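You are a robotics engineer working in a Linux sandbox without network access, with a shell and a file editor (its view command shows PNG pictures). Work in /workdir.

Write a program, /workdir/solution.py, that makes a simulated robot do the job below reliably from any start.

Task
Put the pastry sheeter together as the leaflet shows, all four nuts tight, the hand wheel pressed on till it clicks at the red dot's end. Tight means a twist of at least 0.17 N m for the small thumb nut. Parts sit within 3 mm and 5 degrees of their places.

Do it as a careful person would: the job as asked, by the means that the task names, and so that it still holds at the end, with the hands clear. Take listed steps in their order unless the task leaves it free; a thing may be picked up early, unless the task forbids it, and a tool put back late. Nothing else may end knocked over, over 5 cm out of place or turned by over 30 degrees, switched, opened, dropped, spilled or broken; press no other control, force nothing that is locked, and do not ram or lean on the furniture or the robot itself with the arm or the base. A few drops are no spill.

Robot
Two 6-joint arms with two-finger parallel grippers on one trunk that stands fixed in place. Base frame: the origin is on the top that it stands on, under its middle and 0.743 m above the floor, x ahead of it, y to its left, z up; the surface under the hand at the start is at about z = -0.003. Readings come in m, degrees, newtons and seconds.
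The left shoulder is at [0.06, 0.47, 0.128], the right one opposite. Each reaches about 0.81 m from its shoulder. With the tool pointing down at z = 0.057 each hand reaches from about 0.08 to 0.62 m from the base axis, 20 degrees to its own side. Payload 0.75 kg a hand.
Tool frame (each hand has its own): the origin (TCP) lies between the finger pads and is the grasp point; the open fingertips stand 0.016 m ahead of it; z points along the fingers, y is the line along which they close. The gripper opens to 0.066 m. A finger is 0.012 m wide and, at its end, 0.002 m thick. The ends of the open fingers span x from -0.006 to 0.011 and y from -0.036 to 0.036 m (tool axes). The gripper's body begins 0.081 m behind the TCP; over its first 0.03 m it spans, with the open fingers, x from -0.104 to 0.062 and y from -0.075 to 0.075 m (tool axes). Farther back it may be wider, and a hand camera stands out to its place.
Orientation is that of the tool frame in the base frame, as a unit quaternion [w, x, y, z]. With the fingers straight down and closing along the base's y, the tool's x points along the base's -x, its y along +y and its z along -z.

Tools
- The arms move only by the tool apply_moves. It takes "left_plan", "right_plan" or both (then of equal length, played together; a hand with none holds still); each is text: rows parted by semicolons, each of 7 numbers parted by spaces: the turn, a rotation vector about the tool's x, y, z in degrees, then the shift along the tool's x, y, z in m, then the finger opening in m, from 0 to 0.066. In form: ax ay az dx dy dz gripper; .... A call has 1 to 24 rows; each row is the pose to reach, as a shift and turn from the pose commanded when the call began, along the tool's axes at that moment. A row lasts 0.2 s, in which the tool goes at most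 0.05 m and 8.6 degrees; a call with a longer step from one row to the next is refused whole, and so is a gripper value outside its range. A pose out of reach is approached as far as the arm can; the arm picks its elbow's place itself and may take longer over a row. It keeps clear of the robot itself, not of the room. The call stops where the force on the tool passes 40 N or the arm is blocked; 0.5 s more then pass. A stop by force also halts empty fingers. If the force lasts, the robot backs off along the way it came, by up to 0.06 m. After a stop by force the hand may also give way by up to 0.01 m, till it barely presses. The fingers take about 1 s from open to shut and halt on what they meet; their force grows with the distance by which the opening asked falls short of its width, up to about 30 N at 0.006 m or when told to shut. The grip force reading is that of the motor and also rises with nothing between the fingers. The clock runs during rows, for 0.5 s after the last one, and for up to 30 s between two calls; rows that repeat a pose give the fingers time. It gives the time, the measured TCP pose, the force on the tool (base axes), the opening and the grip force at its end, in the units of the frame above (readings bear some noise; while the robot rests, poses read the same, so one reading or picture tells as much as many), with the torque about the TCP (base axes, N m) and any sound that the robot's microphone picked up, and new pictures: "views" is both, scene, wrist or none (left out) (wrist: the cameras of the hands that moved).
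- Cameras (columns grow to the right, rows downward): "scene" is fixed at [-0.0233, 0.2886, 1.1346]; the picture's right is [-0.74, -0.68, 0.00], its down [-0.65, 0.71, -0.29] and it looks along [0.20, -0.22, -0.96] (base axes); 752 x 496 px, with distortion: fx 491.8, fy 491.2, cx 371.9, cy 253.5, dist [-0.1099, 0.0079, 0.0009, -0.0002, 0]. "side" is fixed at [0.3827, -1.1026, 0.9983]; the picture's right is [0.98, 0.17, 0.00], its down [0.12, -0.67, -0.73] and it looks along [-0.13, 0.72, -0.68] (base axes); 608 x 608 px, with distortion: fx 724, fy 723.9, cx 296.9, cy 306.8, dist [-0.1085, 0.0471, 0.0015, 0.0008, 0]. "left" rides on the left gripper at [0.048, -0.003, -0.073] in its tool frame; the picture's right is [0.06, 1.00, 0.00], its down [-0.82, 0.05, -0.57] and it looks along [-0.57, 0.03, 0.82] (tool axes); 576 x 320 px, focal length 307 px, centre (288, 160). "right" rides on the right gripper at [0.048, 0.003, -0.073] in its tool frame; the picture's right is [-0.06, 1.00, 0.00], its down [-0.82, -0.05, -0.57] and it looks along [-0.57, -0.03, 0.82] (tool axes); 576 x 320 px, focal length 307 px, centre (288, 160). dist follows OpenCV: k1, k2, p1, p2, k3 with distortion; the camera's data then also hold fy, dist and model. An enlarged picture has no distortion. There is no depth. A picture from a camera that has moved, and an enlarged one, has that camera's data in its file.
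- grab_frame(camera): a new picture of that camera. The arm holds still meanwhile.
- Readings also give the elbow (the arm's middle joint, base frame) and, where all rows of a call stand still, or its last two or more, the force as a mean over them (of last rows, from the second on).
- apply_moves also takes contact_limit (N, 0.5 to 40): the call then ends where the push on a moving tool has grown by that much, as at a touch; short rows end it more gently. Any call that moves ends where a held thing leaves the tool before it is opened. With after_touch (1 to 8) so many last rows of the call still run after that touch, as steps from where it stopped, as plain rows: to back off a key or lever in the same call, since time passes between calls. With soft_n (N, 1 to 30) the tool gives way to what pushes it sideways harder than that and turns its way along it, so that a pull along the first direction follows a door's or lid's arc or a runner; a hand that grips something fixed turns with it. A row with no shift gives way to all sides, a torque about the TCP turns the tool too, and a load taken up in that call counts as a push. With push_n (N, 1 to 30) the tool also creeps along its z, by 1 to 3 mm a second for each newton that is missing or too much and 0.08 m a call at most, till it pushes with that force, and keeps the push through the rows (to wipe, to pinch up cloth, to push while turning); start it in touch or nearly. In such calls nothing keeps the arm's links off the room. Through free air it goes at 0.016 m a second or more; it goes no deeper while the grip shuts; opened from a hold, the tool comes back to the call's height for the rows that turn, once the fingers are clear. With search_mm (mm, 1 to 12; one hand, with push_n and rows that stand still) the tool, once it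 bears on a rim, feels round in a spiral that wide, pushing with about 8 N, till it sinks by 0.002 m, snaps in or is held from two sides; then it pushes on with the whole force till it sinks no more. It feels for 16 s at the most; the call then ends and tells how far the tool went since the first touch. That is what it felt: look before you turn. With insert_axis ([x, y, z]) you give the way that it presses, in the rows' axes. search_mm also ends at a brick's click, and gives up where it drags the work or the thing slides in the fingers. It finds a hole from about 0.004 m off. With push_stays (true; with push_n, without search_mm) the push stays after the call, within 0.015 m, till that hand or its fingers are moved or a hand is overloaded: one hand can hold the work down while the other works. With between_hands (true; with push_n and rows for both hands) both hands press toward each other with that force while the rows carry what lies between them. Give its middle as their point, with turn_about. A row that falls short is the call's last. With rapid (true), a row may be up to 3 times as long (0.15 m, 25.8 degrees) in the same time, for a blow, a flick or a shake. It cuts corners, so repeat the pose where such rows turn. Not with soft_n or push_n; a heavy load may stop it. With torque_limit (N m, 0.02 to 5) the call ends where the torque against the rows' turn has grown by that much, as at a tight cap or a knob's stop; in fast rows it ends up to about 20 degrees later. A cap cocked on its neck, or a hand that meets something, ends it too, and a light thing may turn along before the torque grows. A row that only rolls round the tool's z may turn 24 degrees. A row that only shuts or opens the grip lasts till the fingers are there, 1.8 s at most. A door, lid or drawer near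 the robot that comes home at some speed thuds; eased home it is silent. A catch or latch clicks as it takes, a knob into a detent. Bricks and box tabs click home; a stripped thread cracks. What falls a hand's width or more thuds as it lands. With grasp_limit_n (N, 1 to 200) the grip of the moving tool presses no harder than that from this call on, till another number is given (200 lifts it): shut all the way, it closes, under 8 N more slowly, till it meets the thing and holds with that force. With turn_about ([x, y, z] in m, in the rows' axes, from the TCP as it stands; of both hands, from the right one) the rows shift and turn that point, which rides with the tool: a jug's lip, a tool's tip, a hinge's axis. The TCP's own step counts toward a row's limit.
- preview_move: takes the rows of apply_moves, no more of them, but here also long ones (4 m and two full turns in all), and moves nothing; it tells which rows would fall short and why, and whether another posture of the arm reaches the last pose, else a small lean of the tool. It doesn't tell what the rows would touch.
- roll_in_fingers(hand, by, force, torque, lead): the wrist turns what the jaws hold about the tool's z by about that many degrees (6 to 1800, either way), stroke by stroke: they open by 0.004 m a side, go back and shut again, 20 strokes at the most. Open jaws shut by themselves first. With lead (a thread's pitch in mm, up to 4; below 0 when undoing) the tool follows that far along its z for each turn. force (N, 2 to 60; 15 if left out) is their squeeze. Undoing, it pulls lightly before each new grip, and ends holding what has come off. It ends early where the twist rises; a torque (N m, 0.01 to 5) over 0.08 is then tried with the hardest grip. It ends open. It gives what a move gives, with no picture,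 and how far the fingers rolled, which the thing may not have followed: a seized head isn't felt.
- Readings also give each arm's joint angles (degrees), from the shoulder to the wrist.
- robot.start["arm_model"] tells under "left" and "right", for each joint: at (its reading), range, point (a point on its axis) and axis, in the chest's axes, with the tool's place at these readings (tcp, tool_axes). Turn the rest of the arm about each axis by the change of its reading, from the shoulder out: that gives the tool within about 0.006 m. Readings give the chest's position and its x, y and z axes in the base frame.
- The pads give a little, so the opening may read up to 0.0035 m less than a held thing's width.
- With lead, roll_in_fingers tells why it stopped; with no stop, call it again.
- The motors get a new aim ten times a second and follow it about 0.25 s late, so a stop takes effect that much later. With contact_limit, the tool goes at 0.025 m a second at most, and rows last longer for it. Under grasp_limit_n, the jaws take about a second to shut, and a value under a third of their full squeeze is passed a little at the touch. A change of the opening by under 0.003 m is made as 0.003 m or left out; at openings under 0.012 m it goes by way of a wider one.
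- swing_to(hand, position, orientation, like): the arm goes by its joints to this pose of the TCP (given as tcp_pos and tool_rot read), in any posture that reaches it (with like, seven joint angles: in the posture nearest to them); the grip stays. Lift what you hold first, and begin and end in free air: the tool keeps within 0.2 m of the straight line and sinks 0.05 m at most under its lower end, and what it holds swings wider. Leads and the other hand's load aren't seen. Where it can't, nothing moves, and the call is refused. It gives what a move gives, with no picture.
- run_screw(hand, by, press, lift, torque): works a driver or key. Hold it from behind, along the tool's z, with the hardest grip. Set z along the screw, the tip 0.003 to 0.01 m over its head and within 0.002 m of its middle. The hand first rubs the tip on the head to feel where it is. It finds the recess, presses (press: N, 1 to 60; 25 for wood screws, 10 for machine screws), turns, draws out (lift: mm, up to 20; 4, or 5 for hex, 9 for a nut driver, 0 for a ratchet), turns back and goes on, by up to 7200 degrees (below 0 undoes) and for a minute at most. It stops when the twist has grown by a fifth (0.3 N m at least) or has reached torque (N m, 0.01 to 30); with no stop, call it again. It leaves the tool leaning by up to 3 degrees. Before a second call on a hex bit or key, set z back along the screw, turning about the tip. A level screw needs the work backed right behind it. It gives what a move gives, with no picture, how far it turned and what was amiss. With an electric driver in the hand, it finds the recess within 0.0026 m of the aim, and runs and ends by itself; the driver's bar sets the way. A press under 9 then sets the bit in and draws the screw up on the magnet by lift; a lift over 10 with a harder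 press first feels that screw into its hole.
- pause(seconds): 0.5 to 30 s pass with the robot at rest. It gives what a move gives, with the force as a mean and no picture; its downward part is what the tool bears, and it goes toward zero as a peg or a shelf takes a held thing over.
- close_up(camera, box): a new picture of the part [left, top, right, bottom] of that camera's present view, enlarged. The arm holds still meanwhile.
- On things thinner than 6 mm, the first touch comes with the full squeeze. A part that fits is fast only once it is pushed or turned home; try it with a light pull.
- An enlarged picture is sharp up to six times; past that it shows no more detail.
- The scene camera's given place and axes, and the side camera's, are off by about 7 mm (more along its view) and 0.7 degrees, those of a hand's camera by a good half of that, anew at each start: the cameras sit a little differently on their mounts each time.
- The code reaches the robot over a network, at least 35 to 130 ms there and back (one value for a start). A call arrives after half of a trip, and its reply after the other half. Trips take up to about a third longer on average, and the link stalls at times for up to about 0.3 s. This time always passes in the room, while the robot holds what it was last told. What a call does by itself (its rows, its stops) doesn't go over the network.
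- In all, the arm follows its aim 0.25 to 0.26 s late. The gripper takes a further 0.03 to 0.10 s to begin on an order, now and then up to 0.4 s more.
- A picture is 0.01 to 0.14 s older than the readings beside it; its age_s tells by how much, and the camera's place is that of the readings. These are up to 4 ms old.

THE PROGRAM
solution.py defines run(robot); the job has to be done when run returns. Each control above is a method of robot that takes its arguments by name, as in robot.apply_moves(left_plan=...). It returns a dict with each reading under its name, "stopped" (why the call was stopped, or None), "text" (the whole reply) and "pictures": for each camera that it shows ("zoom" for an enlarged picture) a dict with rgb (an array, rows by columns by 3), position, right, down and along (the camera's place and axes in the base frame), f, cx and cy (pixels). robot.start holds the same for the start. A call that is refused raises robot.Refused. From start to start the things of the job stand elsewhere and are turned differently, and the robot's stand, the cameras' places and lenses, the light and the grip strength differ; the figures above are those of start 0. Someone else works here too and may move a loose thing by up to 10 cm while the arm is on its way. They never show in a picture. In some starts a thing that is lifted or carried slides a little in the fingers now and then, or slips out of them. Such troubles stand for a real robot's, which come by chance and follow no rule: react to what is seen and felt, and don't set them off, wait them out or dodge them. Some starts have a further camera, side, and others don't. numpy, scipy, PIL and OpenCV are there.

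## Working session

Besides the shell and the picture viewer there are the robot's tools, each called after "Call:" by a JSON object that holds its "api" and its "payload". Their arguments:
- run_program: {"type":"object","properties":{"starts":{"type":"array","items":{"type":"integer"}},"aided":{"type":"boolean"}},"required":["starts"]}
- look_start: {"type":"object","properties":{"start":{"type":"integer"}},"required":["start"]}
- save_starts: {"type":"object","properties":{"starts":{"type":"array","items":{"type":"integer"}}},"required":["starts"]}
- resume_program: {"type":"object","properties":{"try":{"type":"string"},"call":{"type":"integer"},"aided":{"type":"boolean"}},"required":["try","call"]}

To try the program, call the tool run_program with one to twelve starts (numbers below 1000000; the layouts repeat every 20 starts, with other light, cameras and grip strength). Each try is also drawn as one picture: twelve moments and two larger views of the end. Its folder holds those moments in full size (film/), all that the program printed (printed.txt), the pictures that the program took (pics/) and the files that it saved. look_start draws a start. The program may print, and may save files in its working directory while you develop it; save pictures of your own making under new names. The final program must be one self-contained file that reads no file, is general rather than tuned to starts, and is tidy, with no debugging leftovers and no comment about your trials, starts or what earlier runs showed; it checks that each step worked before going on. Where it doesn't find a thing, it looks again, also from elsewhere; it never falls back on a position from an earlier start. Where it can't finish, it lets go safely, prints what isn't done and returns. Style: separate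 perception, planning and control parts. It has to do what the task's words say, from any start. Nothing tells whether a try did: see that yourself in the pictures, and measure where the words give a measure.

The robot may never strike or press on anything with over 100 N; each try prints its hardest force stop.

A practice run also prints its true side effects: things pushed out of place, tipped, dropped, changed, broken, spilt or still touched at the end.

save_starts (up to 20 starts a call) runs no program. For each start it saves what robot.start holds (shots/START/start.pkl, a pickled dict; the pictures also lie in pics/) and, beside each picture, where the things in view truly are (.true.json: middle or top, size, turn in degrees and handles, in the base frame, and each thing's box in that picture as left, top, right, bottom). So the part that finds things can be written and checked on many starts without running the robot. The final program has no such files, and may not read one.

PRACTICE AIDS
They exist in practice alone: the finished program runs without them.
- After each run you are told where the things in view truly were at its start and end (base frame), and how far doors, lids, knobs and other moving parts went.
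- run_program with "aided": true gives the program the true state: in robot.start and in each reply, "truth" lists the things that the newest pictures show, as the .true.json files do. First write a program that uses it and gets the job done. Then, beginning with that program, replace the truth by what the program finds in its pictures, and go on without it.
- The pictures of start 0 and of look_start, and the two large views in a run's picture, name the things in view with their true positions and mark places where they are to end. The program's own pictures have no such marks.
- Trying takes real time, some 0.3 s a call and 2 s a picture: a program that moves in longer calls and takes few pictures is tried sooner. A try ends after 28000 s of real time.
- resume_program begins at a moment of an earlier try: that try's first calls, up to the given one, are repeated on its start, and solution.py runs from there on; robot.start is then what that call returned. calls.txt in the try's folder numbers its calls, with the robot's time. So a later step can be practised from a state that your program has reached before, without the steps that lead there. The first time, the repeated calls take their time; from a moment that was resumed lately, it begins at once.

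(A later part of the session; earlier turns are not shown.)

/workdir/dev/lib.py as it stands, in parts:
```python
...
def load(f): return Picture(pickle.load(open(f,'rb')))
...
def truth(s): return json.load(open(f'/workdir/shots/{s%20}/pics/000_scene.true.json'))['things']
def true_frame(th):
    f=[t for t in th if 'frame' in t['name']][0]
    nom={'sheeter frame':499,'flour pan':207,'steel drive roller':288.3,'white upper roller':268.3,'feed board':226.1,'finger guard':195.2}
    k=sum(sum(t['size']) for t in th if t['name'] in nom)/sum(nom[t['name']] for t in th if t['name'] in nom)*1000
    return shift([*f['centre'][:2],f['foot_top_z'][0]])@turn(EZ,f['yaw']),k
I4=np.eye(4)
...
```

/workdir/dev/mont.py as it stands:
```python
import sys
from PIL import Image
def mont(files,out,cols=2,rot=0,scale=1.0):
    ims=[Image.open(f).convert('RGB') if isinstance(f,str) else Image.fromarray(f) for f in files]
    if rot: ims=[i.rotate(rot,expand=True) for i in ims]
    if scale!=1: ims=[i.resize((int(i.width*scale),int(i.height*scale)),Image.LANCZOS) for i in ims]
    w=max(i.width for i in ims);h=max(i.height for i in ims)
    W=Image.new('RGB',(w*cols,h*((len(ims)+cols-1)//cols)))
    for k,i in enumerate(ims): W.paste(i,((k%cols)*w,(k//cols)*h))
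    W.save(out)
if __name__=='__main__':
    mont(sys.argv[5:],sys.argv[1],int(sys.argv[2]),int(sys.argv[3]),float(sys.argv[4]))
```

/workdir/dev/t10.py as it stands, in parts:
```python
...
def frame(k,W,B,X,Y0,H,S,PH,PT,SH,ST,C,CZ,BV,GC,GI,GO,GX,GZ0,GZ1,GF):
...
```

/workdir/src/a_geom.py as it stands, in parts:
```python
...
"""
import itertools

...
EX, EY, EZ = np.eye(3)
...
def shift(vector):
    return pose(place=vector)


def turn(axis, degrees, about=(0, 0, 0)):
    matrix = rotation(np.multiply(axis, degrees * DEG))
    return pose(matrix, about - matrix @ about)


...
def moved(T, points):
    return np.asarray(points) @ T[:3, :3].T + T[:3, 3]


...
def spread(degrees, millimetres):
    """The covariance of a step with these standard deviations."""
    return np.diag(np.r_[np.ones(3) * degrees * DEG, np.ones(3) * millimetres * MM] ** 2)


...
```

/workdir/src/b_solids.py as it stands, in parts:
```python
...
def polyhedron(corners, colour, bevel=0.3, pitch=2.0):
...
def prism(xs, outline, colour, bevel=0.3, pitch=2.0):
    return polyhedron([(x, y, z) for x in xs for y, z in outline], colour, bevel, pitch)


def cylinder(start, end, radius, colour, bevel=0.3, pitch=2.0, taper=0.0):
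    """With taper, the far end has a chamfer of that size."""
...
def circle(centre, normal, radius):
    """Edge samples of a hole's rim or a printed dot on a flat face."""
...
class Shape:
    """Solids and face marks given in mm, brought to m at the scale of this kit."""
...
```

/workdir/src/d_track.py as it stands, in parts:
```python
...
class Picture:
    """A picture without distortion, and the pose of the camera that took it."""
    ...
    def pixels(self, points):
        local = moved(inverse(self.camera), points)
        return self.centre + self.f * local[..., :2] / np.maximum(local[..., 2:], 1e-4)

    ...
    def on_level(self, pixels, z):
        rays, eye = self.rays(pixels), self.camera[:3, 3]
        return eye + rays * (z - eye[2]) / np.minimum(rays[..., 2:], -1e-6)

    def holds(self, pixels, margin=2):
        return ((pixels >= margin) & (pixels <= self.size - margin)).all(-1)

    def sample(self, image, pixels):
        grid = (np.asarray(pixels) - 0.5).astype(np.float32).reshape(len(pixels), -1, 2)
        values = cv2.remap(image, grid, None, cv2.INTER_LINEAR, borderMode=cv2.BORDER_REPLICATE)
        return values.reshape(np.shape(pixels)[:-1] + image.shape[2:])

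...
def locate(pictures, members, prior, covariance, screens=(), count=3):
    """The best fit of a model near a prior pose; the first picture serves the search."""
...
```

```bash
cd /workdir && cat > src/c_parts.py <<'E'
# The kit in mm. The frame's x runs to the red dot's end and its z up; every part
# is drawn the way round that it sits in the frame.

SIDES = (-1, 1)


def frame_solids():
    solids = [box((-105, 105), (-80, 80), (0, 12), "green", 3, 4)]
    for end in SIDES:
        post, pocket = (end * 79, end * 91), (end * 72.1, end * 79)
        solids += [box(post, (-12.5, 12.5), (12, 28), "green"),
                   box(pocket, (-35.7, -24.5), (66.7, 70.2), "green")]
        for s in SIDES:
            flank = [(12.5, 12), (39, 12), (39, 110.2), (14.5, 110.2), (12.5, 107.2)]
            lip = [(3.3, 70.2), (5.6, 70.2), (5.6, 109.4), (4.6, 109.4), (3.3, 105.4)]
            solids += [prism(post, [(s * y, z) for y, z in flank], "green"),
                       prism(pocket, [(s * y - 30.1, z) for y, z in lip], "green", 0.1),
                       cylinder((end * 85, s * 26, 110.2), (end * 85, s * 26, 127), 2.9, "steel", taper=1),
                       cylinder((end * 45, s * 49, 12), (end * 45, s * 49, 26.1), 3.95, "green", taper=2)]
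    return solids + [cylinder((88, -60, 11), (88, -60, 12.6), 7.1, "red", 0.05)], []


def block_solids(height, notch_above, notch_below, colour):
    xs, low, high = (-9.57, 9.57), 5.35 * notch_below, height - 5.35 * notch_above
    solids = [box(xs, (-2.46, 2.46), (low, high), colour, 0.2, 1.3)]
    for s in SIDES:
        slope = [(s * 2.46, low), (s * 7.1, 0), (s * 7.1, height), (s * 2.46, high)]
        solids += [prism(xs, slope, colour, 0.2, 1.3),
                   box(xs, (s * 7.1, s * 12), (0, height), colour, 0.2, 1.3)]
        solids += [box((u * 6.65, u * 9.57), (s * 12, s * 17.07), (0, height), colour, 0.2, 1.3)
                   for u in SIDES]
    return solids, []


def pan_solids():
    solids = [box((-74, 74), (-23, 23), (0, 2), "steel", 0.9, 3)]
    for s in SIDES:
        solids += [box((-74, 74), (s * 21, s * 23), (2, 13), "steel", 0.8, 3),
                   box((s * 72, s * 74), (-21, 21), (2, 13), "steel", 0.8, 3)]
    return solids, []


def roller_solids(drive_end, colour):
    solids = [cylinder((-60, 0, 0), (60, 0, 0), 18.1, colour, 0.8, 3)]
    for s, end in ((-1, 98), (1, drive_end)):
        solids += [cylinder((s * 60, 0, 0), (s * 74.4, 0, 0), 8, "steel", taper=2.4),
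                   cylinder((s * 74.4, 0, 0), (s * end, 0, 0), 5, "steel", taper=1.2)]
    return solids, []


def board_solids():
    legs = [box((s * 36, s * 54), (-21.2, 21.2), (0, 40.6), "wood", 0.5) for s in SIDES]
    return [box((-60, 60), (-28, 28), (40.6, 50.1), "wood", 1.5, 3)] + legs, []


def guard_solids():
    return [box((-78, 78), (-2, 2), (0, 35.2), "red", 0.4)], []


def bar_solids():
    holes = [circle((0, s * 26, 5 + 5 * face), face * EZ, 3.72) for s in SIDES for face in SIDES]
    return [box((-9, 9), (-39, 39), (0, 10), "steel", 0.6, 1.5)], holes


def nut_solids():
    return ([cylinder((0, 0, 4), (0, 0, 16), 11.3, "brass", 0.8, 1.5),
             cylinder((0, 0, 0), (0, 0, 4), 7, "brass")],
            [circle((0, 0, 16), EZ, 4.1), circle((0, 0, 0), -EZ, 4.1)])


def wheel_solids():
    return ([cylinder((-5.7, 0, 0), (5.7, 0, 0), 30, "red", 0.5),
             cylinder((-16.4, 0, 0), (-5.7, 0, 0), 11.5, "red"),
             cylinder((5.7, 0, 20.2), (31, 0, 20.2), 6.05, "black", taper=1.5)],
            [circle((-16.4, 0, 0), -EX, 6.9)])


def roller_rest_solids():
    chocks = [box((s * 33.6, s * 44.8), (y + u * 13.4, y + u * 19.6), (4.5, 11.5), "brown", 0.6)
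              for s in SIDES for u in SIDES for y in (-35, 35)]
    return [box((-45.2, 45.2), (-59.3, 59.3), (0, 4.5), "brown", 0.8)] + chocks, []


def guard_holder_solids():
    jaws = [box((s * 38, s * 50), (u * 2.4, u * 11.9), (6, 17.6), "brown", 0.6)
            for s in SIDES for u in SIDES]
    return [box((-50, 50), (-11.9, 11.9), (0, 6), "brown", 0.8)] + jaws, []


def wheel_stand_solids():
    jaws = [box((s * 6.6, s * 13.9), (-26, 26), (5.7, 18.8), "brown", 0.8) for s in SIDES]
    return [box((-20, 20), (-35, 35), (0, 5.7), "brown", 0.8)] + jaws, []


SOLIDS = {
    "frame": frame_solids,
    "pan": pan_solids,
    "brass bearing": lambda: block_solids(17.9, True, False, "brass"),
    "steel roller": lambda: roller_solids(118, "steel"),
    "blue block": lambda: block_solids(38.9, True, True, "blue"),
    "white roller": lambda: roller_solids(98, "white"),
    "black bearing": lambda: block_solids(24.3, False, True, "black"),
    "board": board_solids,
    "guard": guard_solids,
    "bar": bar_solids,
    "nut": nut_solids,
    "wheel": wheel_solids,
    "roller rest": roller_rest_solids,
    "guard holder": guard_holder_solids,
    "wheel stand": wheel_stand_solids,
}


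@functools.lru_cache(maxsize=None)
def shape_of(kind, scale):
    return Shape(*SOLIDS[kind](), scale)


def finger_solids(opening):
    """The two fingers at an opening in mm, the pointed halves first."""
    sections = [((-2.7, 7.3), (0, 1.6), 16), ((-20.5, 17.2), (5, 24.4), -34),
                ((-28, 26), (7, 29), -55), ((-28, 33), (7, 30), -73)]
    return [polyhedron([(x, s * (y + opening / 2), z) for xs, ys, z in piece for x in xs for y in ys],
                       "black", 0.01, pitch)
            for piece, pitch in ((sections[:2], 2), (sections[1:], 5)) for s in SIDES]


@functools.lru_cache(maxsize=None)
def hand_shape(opening):
    body = [((-22, 22), (-76, 76), (-92, -73)), ((22, 62), (-11, 11), (-110, -74)),
            ((-118, -40), (-22, 22), (-140, -92)), ((-40, 22), (-40, 40), (-110, -81)),
            ((-40, 36), (-42, 42), (-230, -110))]
    return Shape(finger_solids(opening) + [box(*spans, "black", 0.01, 8) for spans in body])


E
sed -i 's/^import itertools/import functools\nimport itertools/' src/a_geom.py
cat > src/e_kin.py <<'E'
E
rm src/e_kin.py
cat > dev/x_survey.py <<'E'
import pickle
def plan_view(wide, tiles, xs, ys, grain):
    eye = wide.camera[:3, 3]
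    size = int((ys[1] - ys[0]) / grain), int((xs[1] - xs[0]) / grain)
    data = dict(position=eye, right=-EY, down=-EX, along=-EZ, f=eye[2] / grain,
                cx=(ys[1] - eye[1]) / grain, cy=(xs[1] - eye[0]) / grain)
    return data
def run(robot):
    out={'start':robot.start}
    for h,s in (('right',-1),('left',1)):
        r=robot.swing_to(hand=h,position=[0.22,0.47*s,0.25],orientation=[0,0,1,0],like=[0,-30,0,110,0,100,0])
    out['parked']=r
    for c in robot.start['pictures']:
        out[c]=robot.grab_frame(camera=c)
    p=Picture(out['scene']['pictures']['scene']); out['tiles']=[]
    for i in range(3):
        for j in range(3):
            lo=p.size*np.array([i,j])*0.32; hi=lo+p.size*0.36-0.01
            g=p.on_level(np.array(list(itertools.product(np.linspace(lo[0],hi[0],6),np.linspace(lo[1],hi[1],6)))),0)
            if ((g[:,0]>-.1)&(g[:,0]<.72)&(abs(g[:,1])<.58)).any():
                out['tiles'].append(robot.close_up(camera='scene',box=[*map(float,lo),*map(float,hi)]))
    pickle.dump(out,open('survey.pkl','wb'))
E
cat src/[a-y]_*.py dev/x_survey.py > solution.py; df -h /workdir | tail -1; du -sh runs
```

```text
/dev/vda        252G  2.1G   80G   3% /
518M	runs
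```

Call:
{"api": "run_program", "payload": {"starts": [20,21,22,23], "aided": true}}

```text
start 20: the program ran to its end; ended at 5 s after 15 calls; force stops 0; side effects: none; picture: runs/010_start20/film.png
truly, at the start (base frame, m): sheeter frame middle [0.304, 0.019, 0.057], turned 77.0 degrees; flour pan middle [0.368, 0.251, 0.003], turned 101.0 degrees; brass bearing middle [0.403, -0.157, 0.005], turned -148.0 degrees; brass bearing middle [0.226, -0.429, 0.005], turned -28.0 degrees; blue gap block middle [0.141, -0.154, 0.015], turned 168.0 degrees; blue gap block middle [0.263, -0.53, 0.015], turned 116.0 degrees; black bearing middle [0.543, -0.331, 0.008], turned 10.0 degrees; black bearing middle [0.407, -0.314, 0.008], turned 71.0 degrees; steel drive roller middle [0.111, 0.271, 0.019], turned -34.0 degrees; white upper roller middle [0.171, 0.242, 0.019], turned 146.0 degrees; clamp bar middle [0.307, -0.167, 0.002], turned -83.0 degrees; feed board middle [0.48, 0.247, 0.02], turned 91.0 degrees; clamp bar middle [0.461, -0.159, 0.002], turned -179.0 degrees; feed board middle [0.362, 0.475, 0.02], turned -165.0 degrees; finger guard middle [0.141, -0.023, 0.019], turned -101.0 degrees; small thumb nut middle [0.335, -0.232, 0.004], turned -125.0 degrees
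truly, at the end (base frame, m): sheeter frame middle [0.304, 0.019, 0.057], turned 77.0 degrees; flour pan middle [0.368, 0.251, 0.003], turned 101.0 degrees; brass bearing middle [0.403, -0.157, 0.005], turned -148.0 degrees; brass bearing middle [0.226, -0.429, 0.005], turned -28.0 degrees; blue gap block middle [0.141, -0.154, 0.015], turned 168.0 degrees; blue gap block middle [0.263, -0.53, 0.015], turned 116.0 degrees; black bearing middle [0.543, -0.331, 0.008], turned 10.0 degrees; black bearing middle [0.407, -0.314, 0.008], turned 71.0 degrees; steel drive roller middle [0.111, 0.271, 0.019], turned -34.0 degrees; white upper roller middle [0.171, 0.242, 0.019], turned 146.0 degrees; clamp bar middle [0.307, -0.167, 0.002], turned -83.0 degrees; feed board middle [0.48, 0.247, 0.02], turned 91.0 degrees; clamp bar middle [0.461, -0.159, 0.002], turned -179.0 degrees; feed board middle [0.362, 0.475, 0.02], turned -165.0 degrees; finger guard middle [0.141, -0.023, 0.019], turned -101.0 degrees; small thumb nut middle [0.335, -0.232, 0.004], turned -125.0 degrees

start 21: the program ran to its end; ended at 5 s after 15 calls; force stops 0; side effects: none; picture: runs/010_start21/film.png
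truly, at the start (base frame, m): sheeter frame middle [0.367, 0.045, 0.055], turned -95.0 degrees; flour pan middle [0.399, 0.253, -0.003], turned -116.0 degrees; brass bearing middle [0.109, -0.15, -0.001], turned 117.0 degrees; brass bearing middle [0.311, -0.362, -0.001], turned 164.0 degrees; blue gap block middle [0.253, -0.225, 0.01], turned 7.0 degrees; blue gap block middle [0.356, -0.101, 0.01], turned -111.0 degrees; black bearing middle [0.447, -0.291, 0.002], turned -157.0 degrees; black bearing middle [0.456, -0.138, 0.002], turned -164.0 degrees; steel drive roller middle [0.178, 0.279, 0.014], turned 25.0 degrees; white upper roller middle [0.238, 0.318, 0.014], turned -155.0 degrees; clamp bar middle [0.387, -0.442, -0.005], turned 156.0 degrees; feed board middle [0.578, 0.25, 0.015], turned 103.0 degrees; clamp bar middle [0.485, -0.055, -0.005], turned 154.0 degrees; feed board middle [0.59, 0.414, 0.015], turned -18.0 degrees; finger guard middle [0.194, -0.032, 0.014], turned -103.0 degrees; small thumb nut middle [0.448, -0.208, -0.002], turned -105.0 degrees
truly, at the end (base frame, m): sheeter frame middle [0.367, 0.045, 0.055], turned -95.0 degrees; flour pan middle [0.399, 0.253, -0.003], turned -116.0 degrees; brass bearing middle [0.109, -0.15, -0.001], turned 117.0 degrees; brass bearing middle [0.311, -0.362, -0.001], turned 164.0 degrees; blue gap block middle [0.253, -0.225, 0.01], turned 7.0 degrees; blue gap block middle [0.356, -0.101, 0.01], turned -111.0 degrees; black bearing middle [0.447, -0.291, 0.002], turned -157.0 degrees; black bearing middle [0.456, -0.138, 0.002], turned -164.0 degrees; steel drive roller middle [0.178, 0.279, 0.014], turned 25.0 degrees; white upper roller middle [0.238, 0.318, 0.014], turned -155.0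 degrees; clamp bar middle [0.387, -0.442, -0.005], turned 156.0 degrees; feed board middle [0.578, 0.25, 0.015], turned 103.0 degrees; clamp bar middle [0.485, -0.055, -0.005], turned 154.0 degrees; feed board middle [0.59, 0.414, 0.015], turned -18.0 degrees; finger guard middle [0.194, -0.032, 0.014], turned -103.0 degrees; small thumb nut middle [0.448, -0.208, -0.002], turned -105.0 degrees

start 22: the program ran to its end; ended at 4 s after 15 calls; force stops 0; side effects: none; picture: runs/010_start22/film.png
truly, at the start (base frame, m): sheeter frame middle [0.231, 0.03, 0.057], turned -90.0 degrees; flour pan middle [-0.048, 0.152, 0.003], turned -37.0 degrees; brass bearing middle [0.026, -0.091, 0.005], turned 126.0 degrees; brass bearing middle [0.354, -0.073, 0.005], turned -93.0 degrees; blue gap block middle [0.006, -0.174, 0.015], turned 25.0 degrees; blue gap block middle [0.109, -0.092, 0.015], turned 44.0 degrees; black bearing middle [0.337, -0.127, 0.008], turned -75.0 degrees; black bearing middle [0.367, -0.303, 0.008], turned -124.0 degrees; steel drive roller middle [0.16, 0.262, 0.019], turned -8.0 degrees; white upper roller middle [0.224, 0.262, 0.019], turned -8.0 degrees; clamp bar middle [0.178, -0.123, 0.002], turned -61.0 degrees; feed board middle [0.4, 0.254, 0.02], turned -2.0 degrees; clamp bar middle [0.226, -0.253, 0.002], turned -49.0 degrees; feed board middle [0.448, 0.424, 0.02], turned -3.0 degrees; finger guard middle [0.121, 0.051, 0.019], turned -92.0 degrees; small thumb nut middle [0.224, -0.187, 0.004], turned 40.0 degrees
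truly, at the end (base frame, m): sheeter frame middle [0.231, 0.03, 0.057], turned -90.0 degrees; flour pan middle [-0.048, 0.152, 0.003], turned -37.0 degrees; brass bearing middle [0.026, -0.091, 0.005], turned 126.0 degrees; brass bearing middle [0.354, -0.073, 0.005], turned -93.0 degrees; blue gap block middle [0.006, -0.174, 0.015], turned 25.0 degrees; blue gap block middle [0.109, -0.092, 0.015], turned 44.0 degrees; black bearing middle [0.337, -0.127, 0.008], turned -75.0 degrees; black bearing middle [0.367, -0.303, 0.008], turned -124.0 degrees; steel drive roller middle [0.16, 0.262, 0.019], turned -8.0 degrees; white upper roller middle [0.224, 0.262, 0.019], turned -8.0 degrees; clamp bar middle [0.178, -0.123, 0.002], turned -61.0 degrees; feed board middle [0.4, 0.254, 0.02], turned -2.0 degrees; clamp bar middle [0.226, -0.253, 0.002], turned -49.0 degrees; feed board middle [0.448, 0.424, 0.02], turned -3.0 degrees; finger guard middle [0.121, 0.051, 0.019], turned -92.0 degrees; small thumb nut middle [0.224, -0.187, 0.004], turned 40.0 degrees

start 23: the program ran to its end; ended at 6 s after 15 calls; force stops 0; side effects: none; picture: runs/010_start23/film.png
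truly, at the start (base frame, m): sheeter frame middle [0.384, 0.044, 0.063], turned 167.0 degrees; flour pan middle [0.469, 0.452, 0.0], turned 83.0 degrees; brass bearing middle [0.32, -0.214, 0.003], turned 20.0 degrees; brass bearing middle [0.316, -0.275, 0.003], turned -168.0 degrees; blue gap block middle [0.501, -0.42, 0.014], turned -37.0 degrees; blue gap block middle [0.273, -0.465, 0.014], turned 132.0 degrees; black bearing middle [0.592, -0.341, 0.006], turned 112.0 degrees; black bearing middle [0.118, -0.096, 0.006], turned -169.0 degrees; steel drive roller middle [0.222, 0.355, 0.019], turned 160.0 degrees; white upper roller middle [0.295, 0.339, 0.019], turned 160.0 degrees; clamp bar middle [0.361, -0.144, -0.001], turned 104.0 degrees; feed board middle [0.472, 0.244, 0.02], turned -128.0 degrees; clamp bar middle [0.46, -0.22, -0.001], turned -49.0 degrees; feed board middle [0.6, 0.452, 0.02], turned -140.0 degrees; finger guard middle [0.198, 0.088, 0.019], turned -109.0 degrees; small thumb nut middle [0.37, -0.232, 0.002], turned 96.0 degrees
truly, at the end (base frame, m): sheeter frame middle [0.384, 0.044, 0.063], turned 167.0 degrees; flour pan middle [0.469, 0.452, 0.0], turned 83.0 degrees; brass bearing middle [0.32, -0.214, 0.003], turned 20.0 degrees; brass bearing middle [0.316, -0.275, 0.003], turned -168.0 degrees; blue gap block middle [0.501, -0.42, 0.014], turned -37.0 degrees; blue gap block middle [0.273, -0.465, 0.014], turned 132.0 degrees; black bearing middle [0.592, -0.341, 0.006], turned 112.0 degrees; black bearing middle [0.118, -0.096, 0.006], turned -169.0 degrees; steel drive roller middle [0.222, 0.355, 0.019], turned 160.0 degrees; white upper roller middle [0.295, 0.339, 0.019], turned 160.0 degrees; clamp bar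 middle [0.361, -0.144, -0.001], turned 104.0 degrees; feed board middle [0.472, 0.244, 0.02], turned -128.0 degrees; clamp bar middle [0.46, -0.22, -0.001], turned -49.0 degrees; feed board middle [0.6, 0.452, 0.02], turned -140.0 degrees; finger guard middle [0.198, 0.088, 0.019], turned -109.0 degrees; small thumb nut middle [0.37, -0.232, 0.002], turned 96.0 degrees
```

```bash
cd /workdir && cat > src/e_find.py <<'E'
def plan_view(pictures, xs, ys, level, grain=0.8 * MM):
    """Joins a picture and enlargements of it into one that looks straight down on
    this part of the table, with the given size of a pixel."""
    eye = pictures[0].camera[:3, 3]
    size = int((ys[1] - ys[0]) / grain), int((xs[1] - xs[0]) / grain)
    view = dict(position=eye, right=-EY, down=-EX, along=-EZ, f=(eye[2] - level) / grain,
                cx=(ys[1] - eye[1]) / grain, cy=(xs[1] - eye[0]) / grain)
    to_rays = np.array([[0, -1, view["cy"] - 0.5], [-1, 0, view["cx"] - 0.5], [0, 0, -view["f"]]])
    joined = seen = None
    for picture in pictures:
        lens = np.c_[picture.f * np.eye(3, 2), np.r_[picture.centre - 0.5, 1]]
        warp = lens @ picture.camera[:3, :3].T @ to_rays
        layer = cv2.warpPerspective(picture.rgb, warp, size, borderMode=cv2.BORDER_REPLICATE,
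                                    flags=cv2.INTER_CUBIC | cv2.WARP_INVERSE_MAP).astype(np.float32)
        inside = cv2.warpPerspective(np.ones(picture.rgb.shape[:2], np.uint8), warp, size,
                                     flags=cv2.INTER_NEAREST | cv2.WARP_INVERSE_MAP) > 0
        if joined is None:
            joined, seen = layer, inside
        elif (inside & seen).any():
            inside &= seen
            old, new = (cv2.blur((image + 8) * inside[..., None], (121, 121))[inside]
                        for image in (joined, layer))
            joined[inside] = layer[inside] * old / new
    result = Picture(dict(view, rgb=np.clip(joined, 0, 255)))
    result.seen = seen
    return result


E
cat >> dev/lib.py <<'E'
def survey_of(run):
    o=pickle.load(open(f'/workdir/runs/{run}/survey.pkl','rb'))
    return [Picture(o['scene']['pictures']['scene'])]+[Picture(t['pictures']['zoom']) for t in o['tiles']],o
E
python3 - <<'E'
exec(open('/workdir/dev/lib.py').read())
ims=[]
for s in range(20,24):
    ps,o=survey_of(f'010_start{s}'); t=time.time(); v=plan_view(ps,(-.12,.85),(-.64,.74),-.005); print(len(ps),time.time()-t,sorted({x['name'] for t in o['tiles'] for x in t['truth']}-{x['name'] for x in truth(s)})); ims.append(v.rgb)
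mont(ims,'dev/m.png',2,0,.5)
E
```

```text
10 1.1112518310546875 []
10 1.036576747894287 []
10 0.9673776626586914 []
10 0.9562585353851318 []
```

View /workdir/dev/m.png

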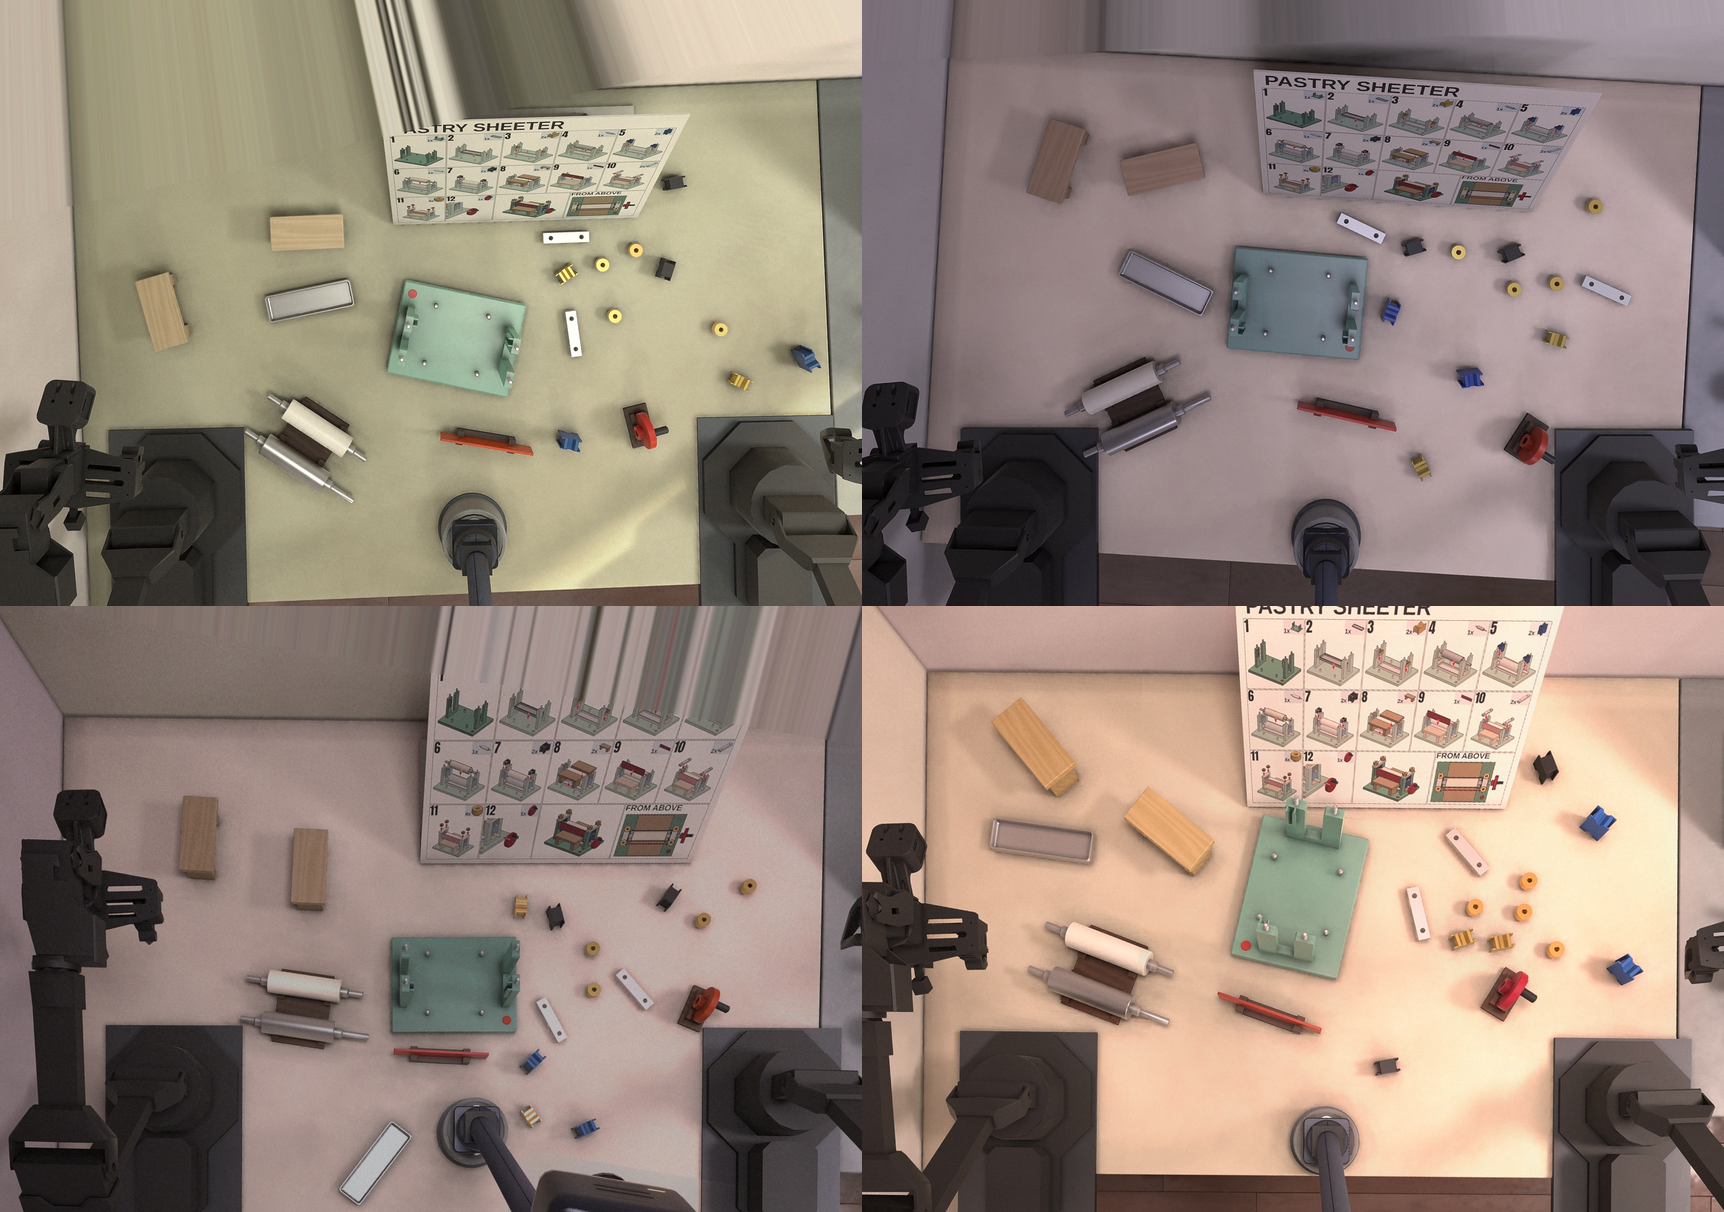

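```bash
cd /workdir && cat >> dev/lib.py <<'E'
NAMES={'sheeter frame':'frame','flour pan':'pan','brass bearing':'brass bearing','blue gap block':'blue block','black bearing':'black bearing','steel drive roller':'steel roller','white upper roller':'white roller','clamp bar':'bar','feed board':'board','finger guard':'guard','small thumb nut':'nut'}
def true_poses(th):
    W,k=true_frame(th); out=[]
    for t in th:
        n=t['name']
        if n not in NAMES: continue
        T=shift([*t['centre'][:2],t['foot_top_z'][0] if 'roller' not in n else t['centre'][2]])@turn(EZ,t['yaw']-(90 if 'roller' in n else 0))
        if 'steel' in n: T=T@shift([-0.01*k,0,0])
        out.append((NAMES[n],T))
    return out,round(k,3)
E
python3 - <<'E'
exec(open('/workdir/dev/lib.py').read())
import collections
D=collections.defaultdict(list)
A=np.array([[1/3,1,0],[1/3,-1,1],[1/3,0,-1]])
for s in range(24):
    tp,k=true_poses(truth(s))
    if s<20: d=pickle.load(open(f'shots/{s}/start.pkl','rb')); ps=[Picture(d['pictures'][c]) for c in d['pictures']]
    else: ps=[plan_view(survey_of(f'010_start{s}')[0],(-.12,.75),(-.6,.6),-.005)]
    for p in ps:
        f=np.log(p.rgb+10.)@A; g=p.pixels(np.array(list(itertools.product(np.arange(0,.6,.02),np.arange(-.5,.5,.02),[0])))); g=g[p.holds(g)]
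        v=p.sample(f.astype(np.float32),g); v=v[v[:,0]>np.quantile(v[:,0],.4)]; ref=np.median(v,0); D['table'].append(np.r_[ref,0,0,0])
        for kind,T in tp:
            sh=shape_of(kind,k); c=p.pixels(moved(T,sh.middle))
            if not p.holds(c,15): continue
            ft=locate([p],[(sh,I4)],T,spread(np.array([1,1,2]),np.array([9,9,2])))
            if ft.score<.45: continue
            m=np.zeros(f.shape[:2],np.uint8)
            for cs,col in zip(sh.corners,sh.colours):
                if col==sh.colours[0]: cv2.fillConvexPoly(m,cv2.convexHull(p.pixels(moved(ft.where,cs)).astype(np.int32)),1)
            m=cv2.erode(m,None)>0
            if m.sum()>30: x=np.median(f[m],0); D[kind].append(np.r_[x,x-ref])
for k,v in D.items(): v=np.array(v); print('%-14s'%k,len(v),np.median(v,0),(np.quantile(v,.9,0)-np.quantile(v,.1,0))/2.56)
E
```

```text
table          84 [5.16 0.08 0.11 0.   0.   0.  ] [0.14 0.05 0.06 0.   0.   0.  ]
black bearing  69 [ 4.16  0.08  0.05 -1.04 -0.01 -0.06] [0.2  0.04 0.05 0.17 0.03 0.03]
steel roller   8 [ 4.95  0.1   0.02 -0.21  0.   -0.08] [0.14 0.04 0.05 0.17 0.02 0.03]
bar            51 [ 5.33  0.05  0.02  0.15 -0.04 -0.09] [0.2  0.05 0.05 0.18 0.03 0.05]
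board          51 [ 4.93  0.21  0.25 -0.27  0.1   0.12] [0.16 0.05 0.07 0.14 0.03 0.06]
nut            18 [ 4.92  0.24  0.48 -0.28  0.11  0.38] [0.14 0.06 0.06 0.15 0.06 0.05]
frame          17 [ 4.86 -0.21  0.11 -0.21 -0.27 -0.01] [0.12 0.05 0.06 0.14 0.04 0.03]
blue block     17 [ 4.43 -0.2  -0.36 -0.77 -0.28 -0.49] [0.11 0.11 0.1  0.2  0.1  0.07]
guard          9 [ 4.25  0.74  0.19 -0.83  0.62  0.03] [0.2  0.15 0.11 0.14 0.15 0.08]
white roller   19 [ 5.21  0.07  0.05  0.07 -0.   -0.05] [0.13 0.03 0.06 0.1  0.03 0.04]
brass bearing  9 [ 4.77  0.24  0.49 -0.47  0.15  0.41] [0.11 0.06 0.11 0.06 0.06 0.12]
pan            7 [ 5.16  0.06  0.05 -0.12 -0.05 -0.08] [0.24 0.04 0.06 0.24 0.04 0.03]
```

```bash
cd /workdir && cat > dev/t12.py <<'E'
exec(open('/workdir/dev/lib.py').read())
from scipy.optimize import least_squares
obs={21:[((-1,0),(1263-862,193)),((1,0),(1535-862,213)),((-1,1),(1253-862,69)),((1,1),(1602-862,94))],
20:[((-1,0),(392,224)),((1,0),(647,217)),((1,1),(690,114))]}
for s,o in obs.items():
    v=plan_view(survey_of(f'010_start{s}')[0],(-.12,.85),(-.64,.74),-.005); z=true_frame(truth(s))[0][2,3]
    T=lambda p: shift([p[0],p[1],z])@turn(EZ,p[2])@turn(EY,p[3])
    r=least_squares(lambda p:np.concatenate([v.pixels(moved(T(p),[0,-a*p[4]/2,b*p[5]]))/2-u for (a,b),u in o]),[.5,-.1,0,25,.42,.28]); print(s,np.round(r.x,3).tolist(),r.cost,v.camera[:3,3])
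    if s==21:
        p=r.x; yy,zz=np.meshgrid(np.arange(240,-240,-.5),np.arange(330,-10,-.5)); im=v.sample(v.rgb,v.pixels(moved(T(p),np.stack([0*yy,yy,zz],-1)*MM)))
mont([im,'runs/010_start21/pics/000_side.png' if os.path.exists('runs/010_start21/pics/000_side.png') else 'shots/1/pics/000_side.png'],'dev/m.png',2)
E
python3 dev/t12.py
```

```text
21 [0.525, -0.118, -4.019, 32.032, 0.44, 0.298] 2.5980410667630633 [0.55 0.01 1.16]
20 [0.497, -0.091, 1.572, 36.244, 0.407, 0.244] 5.663440697860622e-24 [0.55 0.06 1.15]
```

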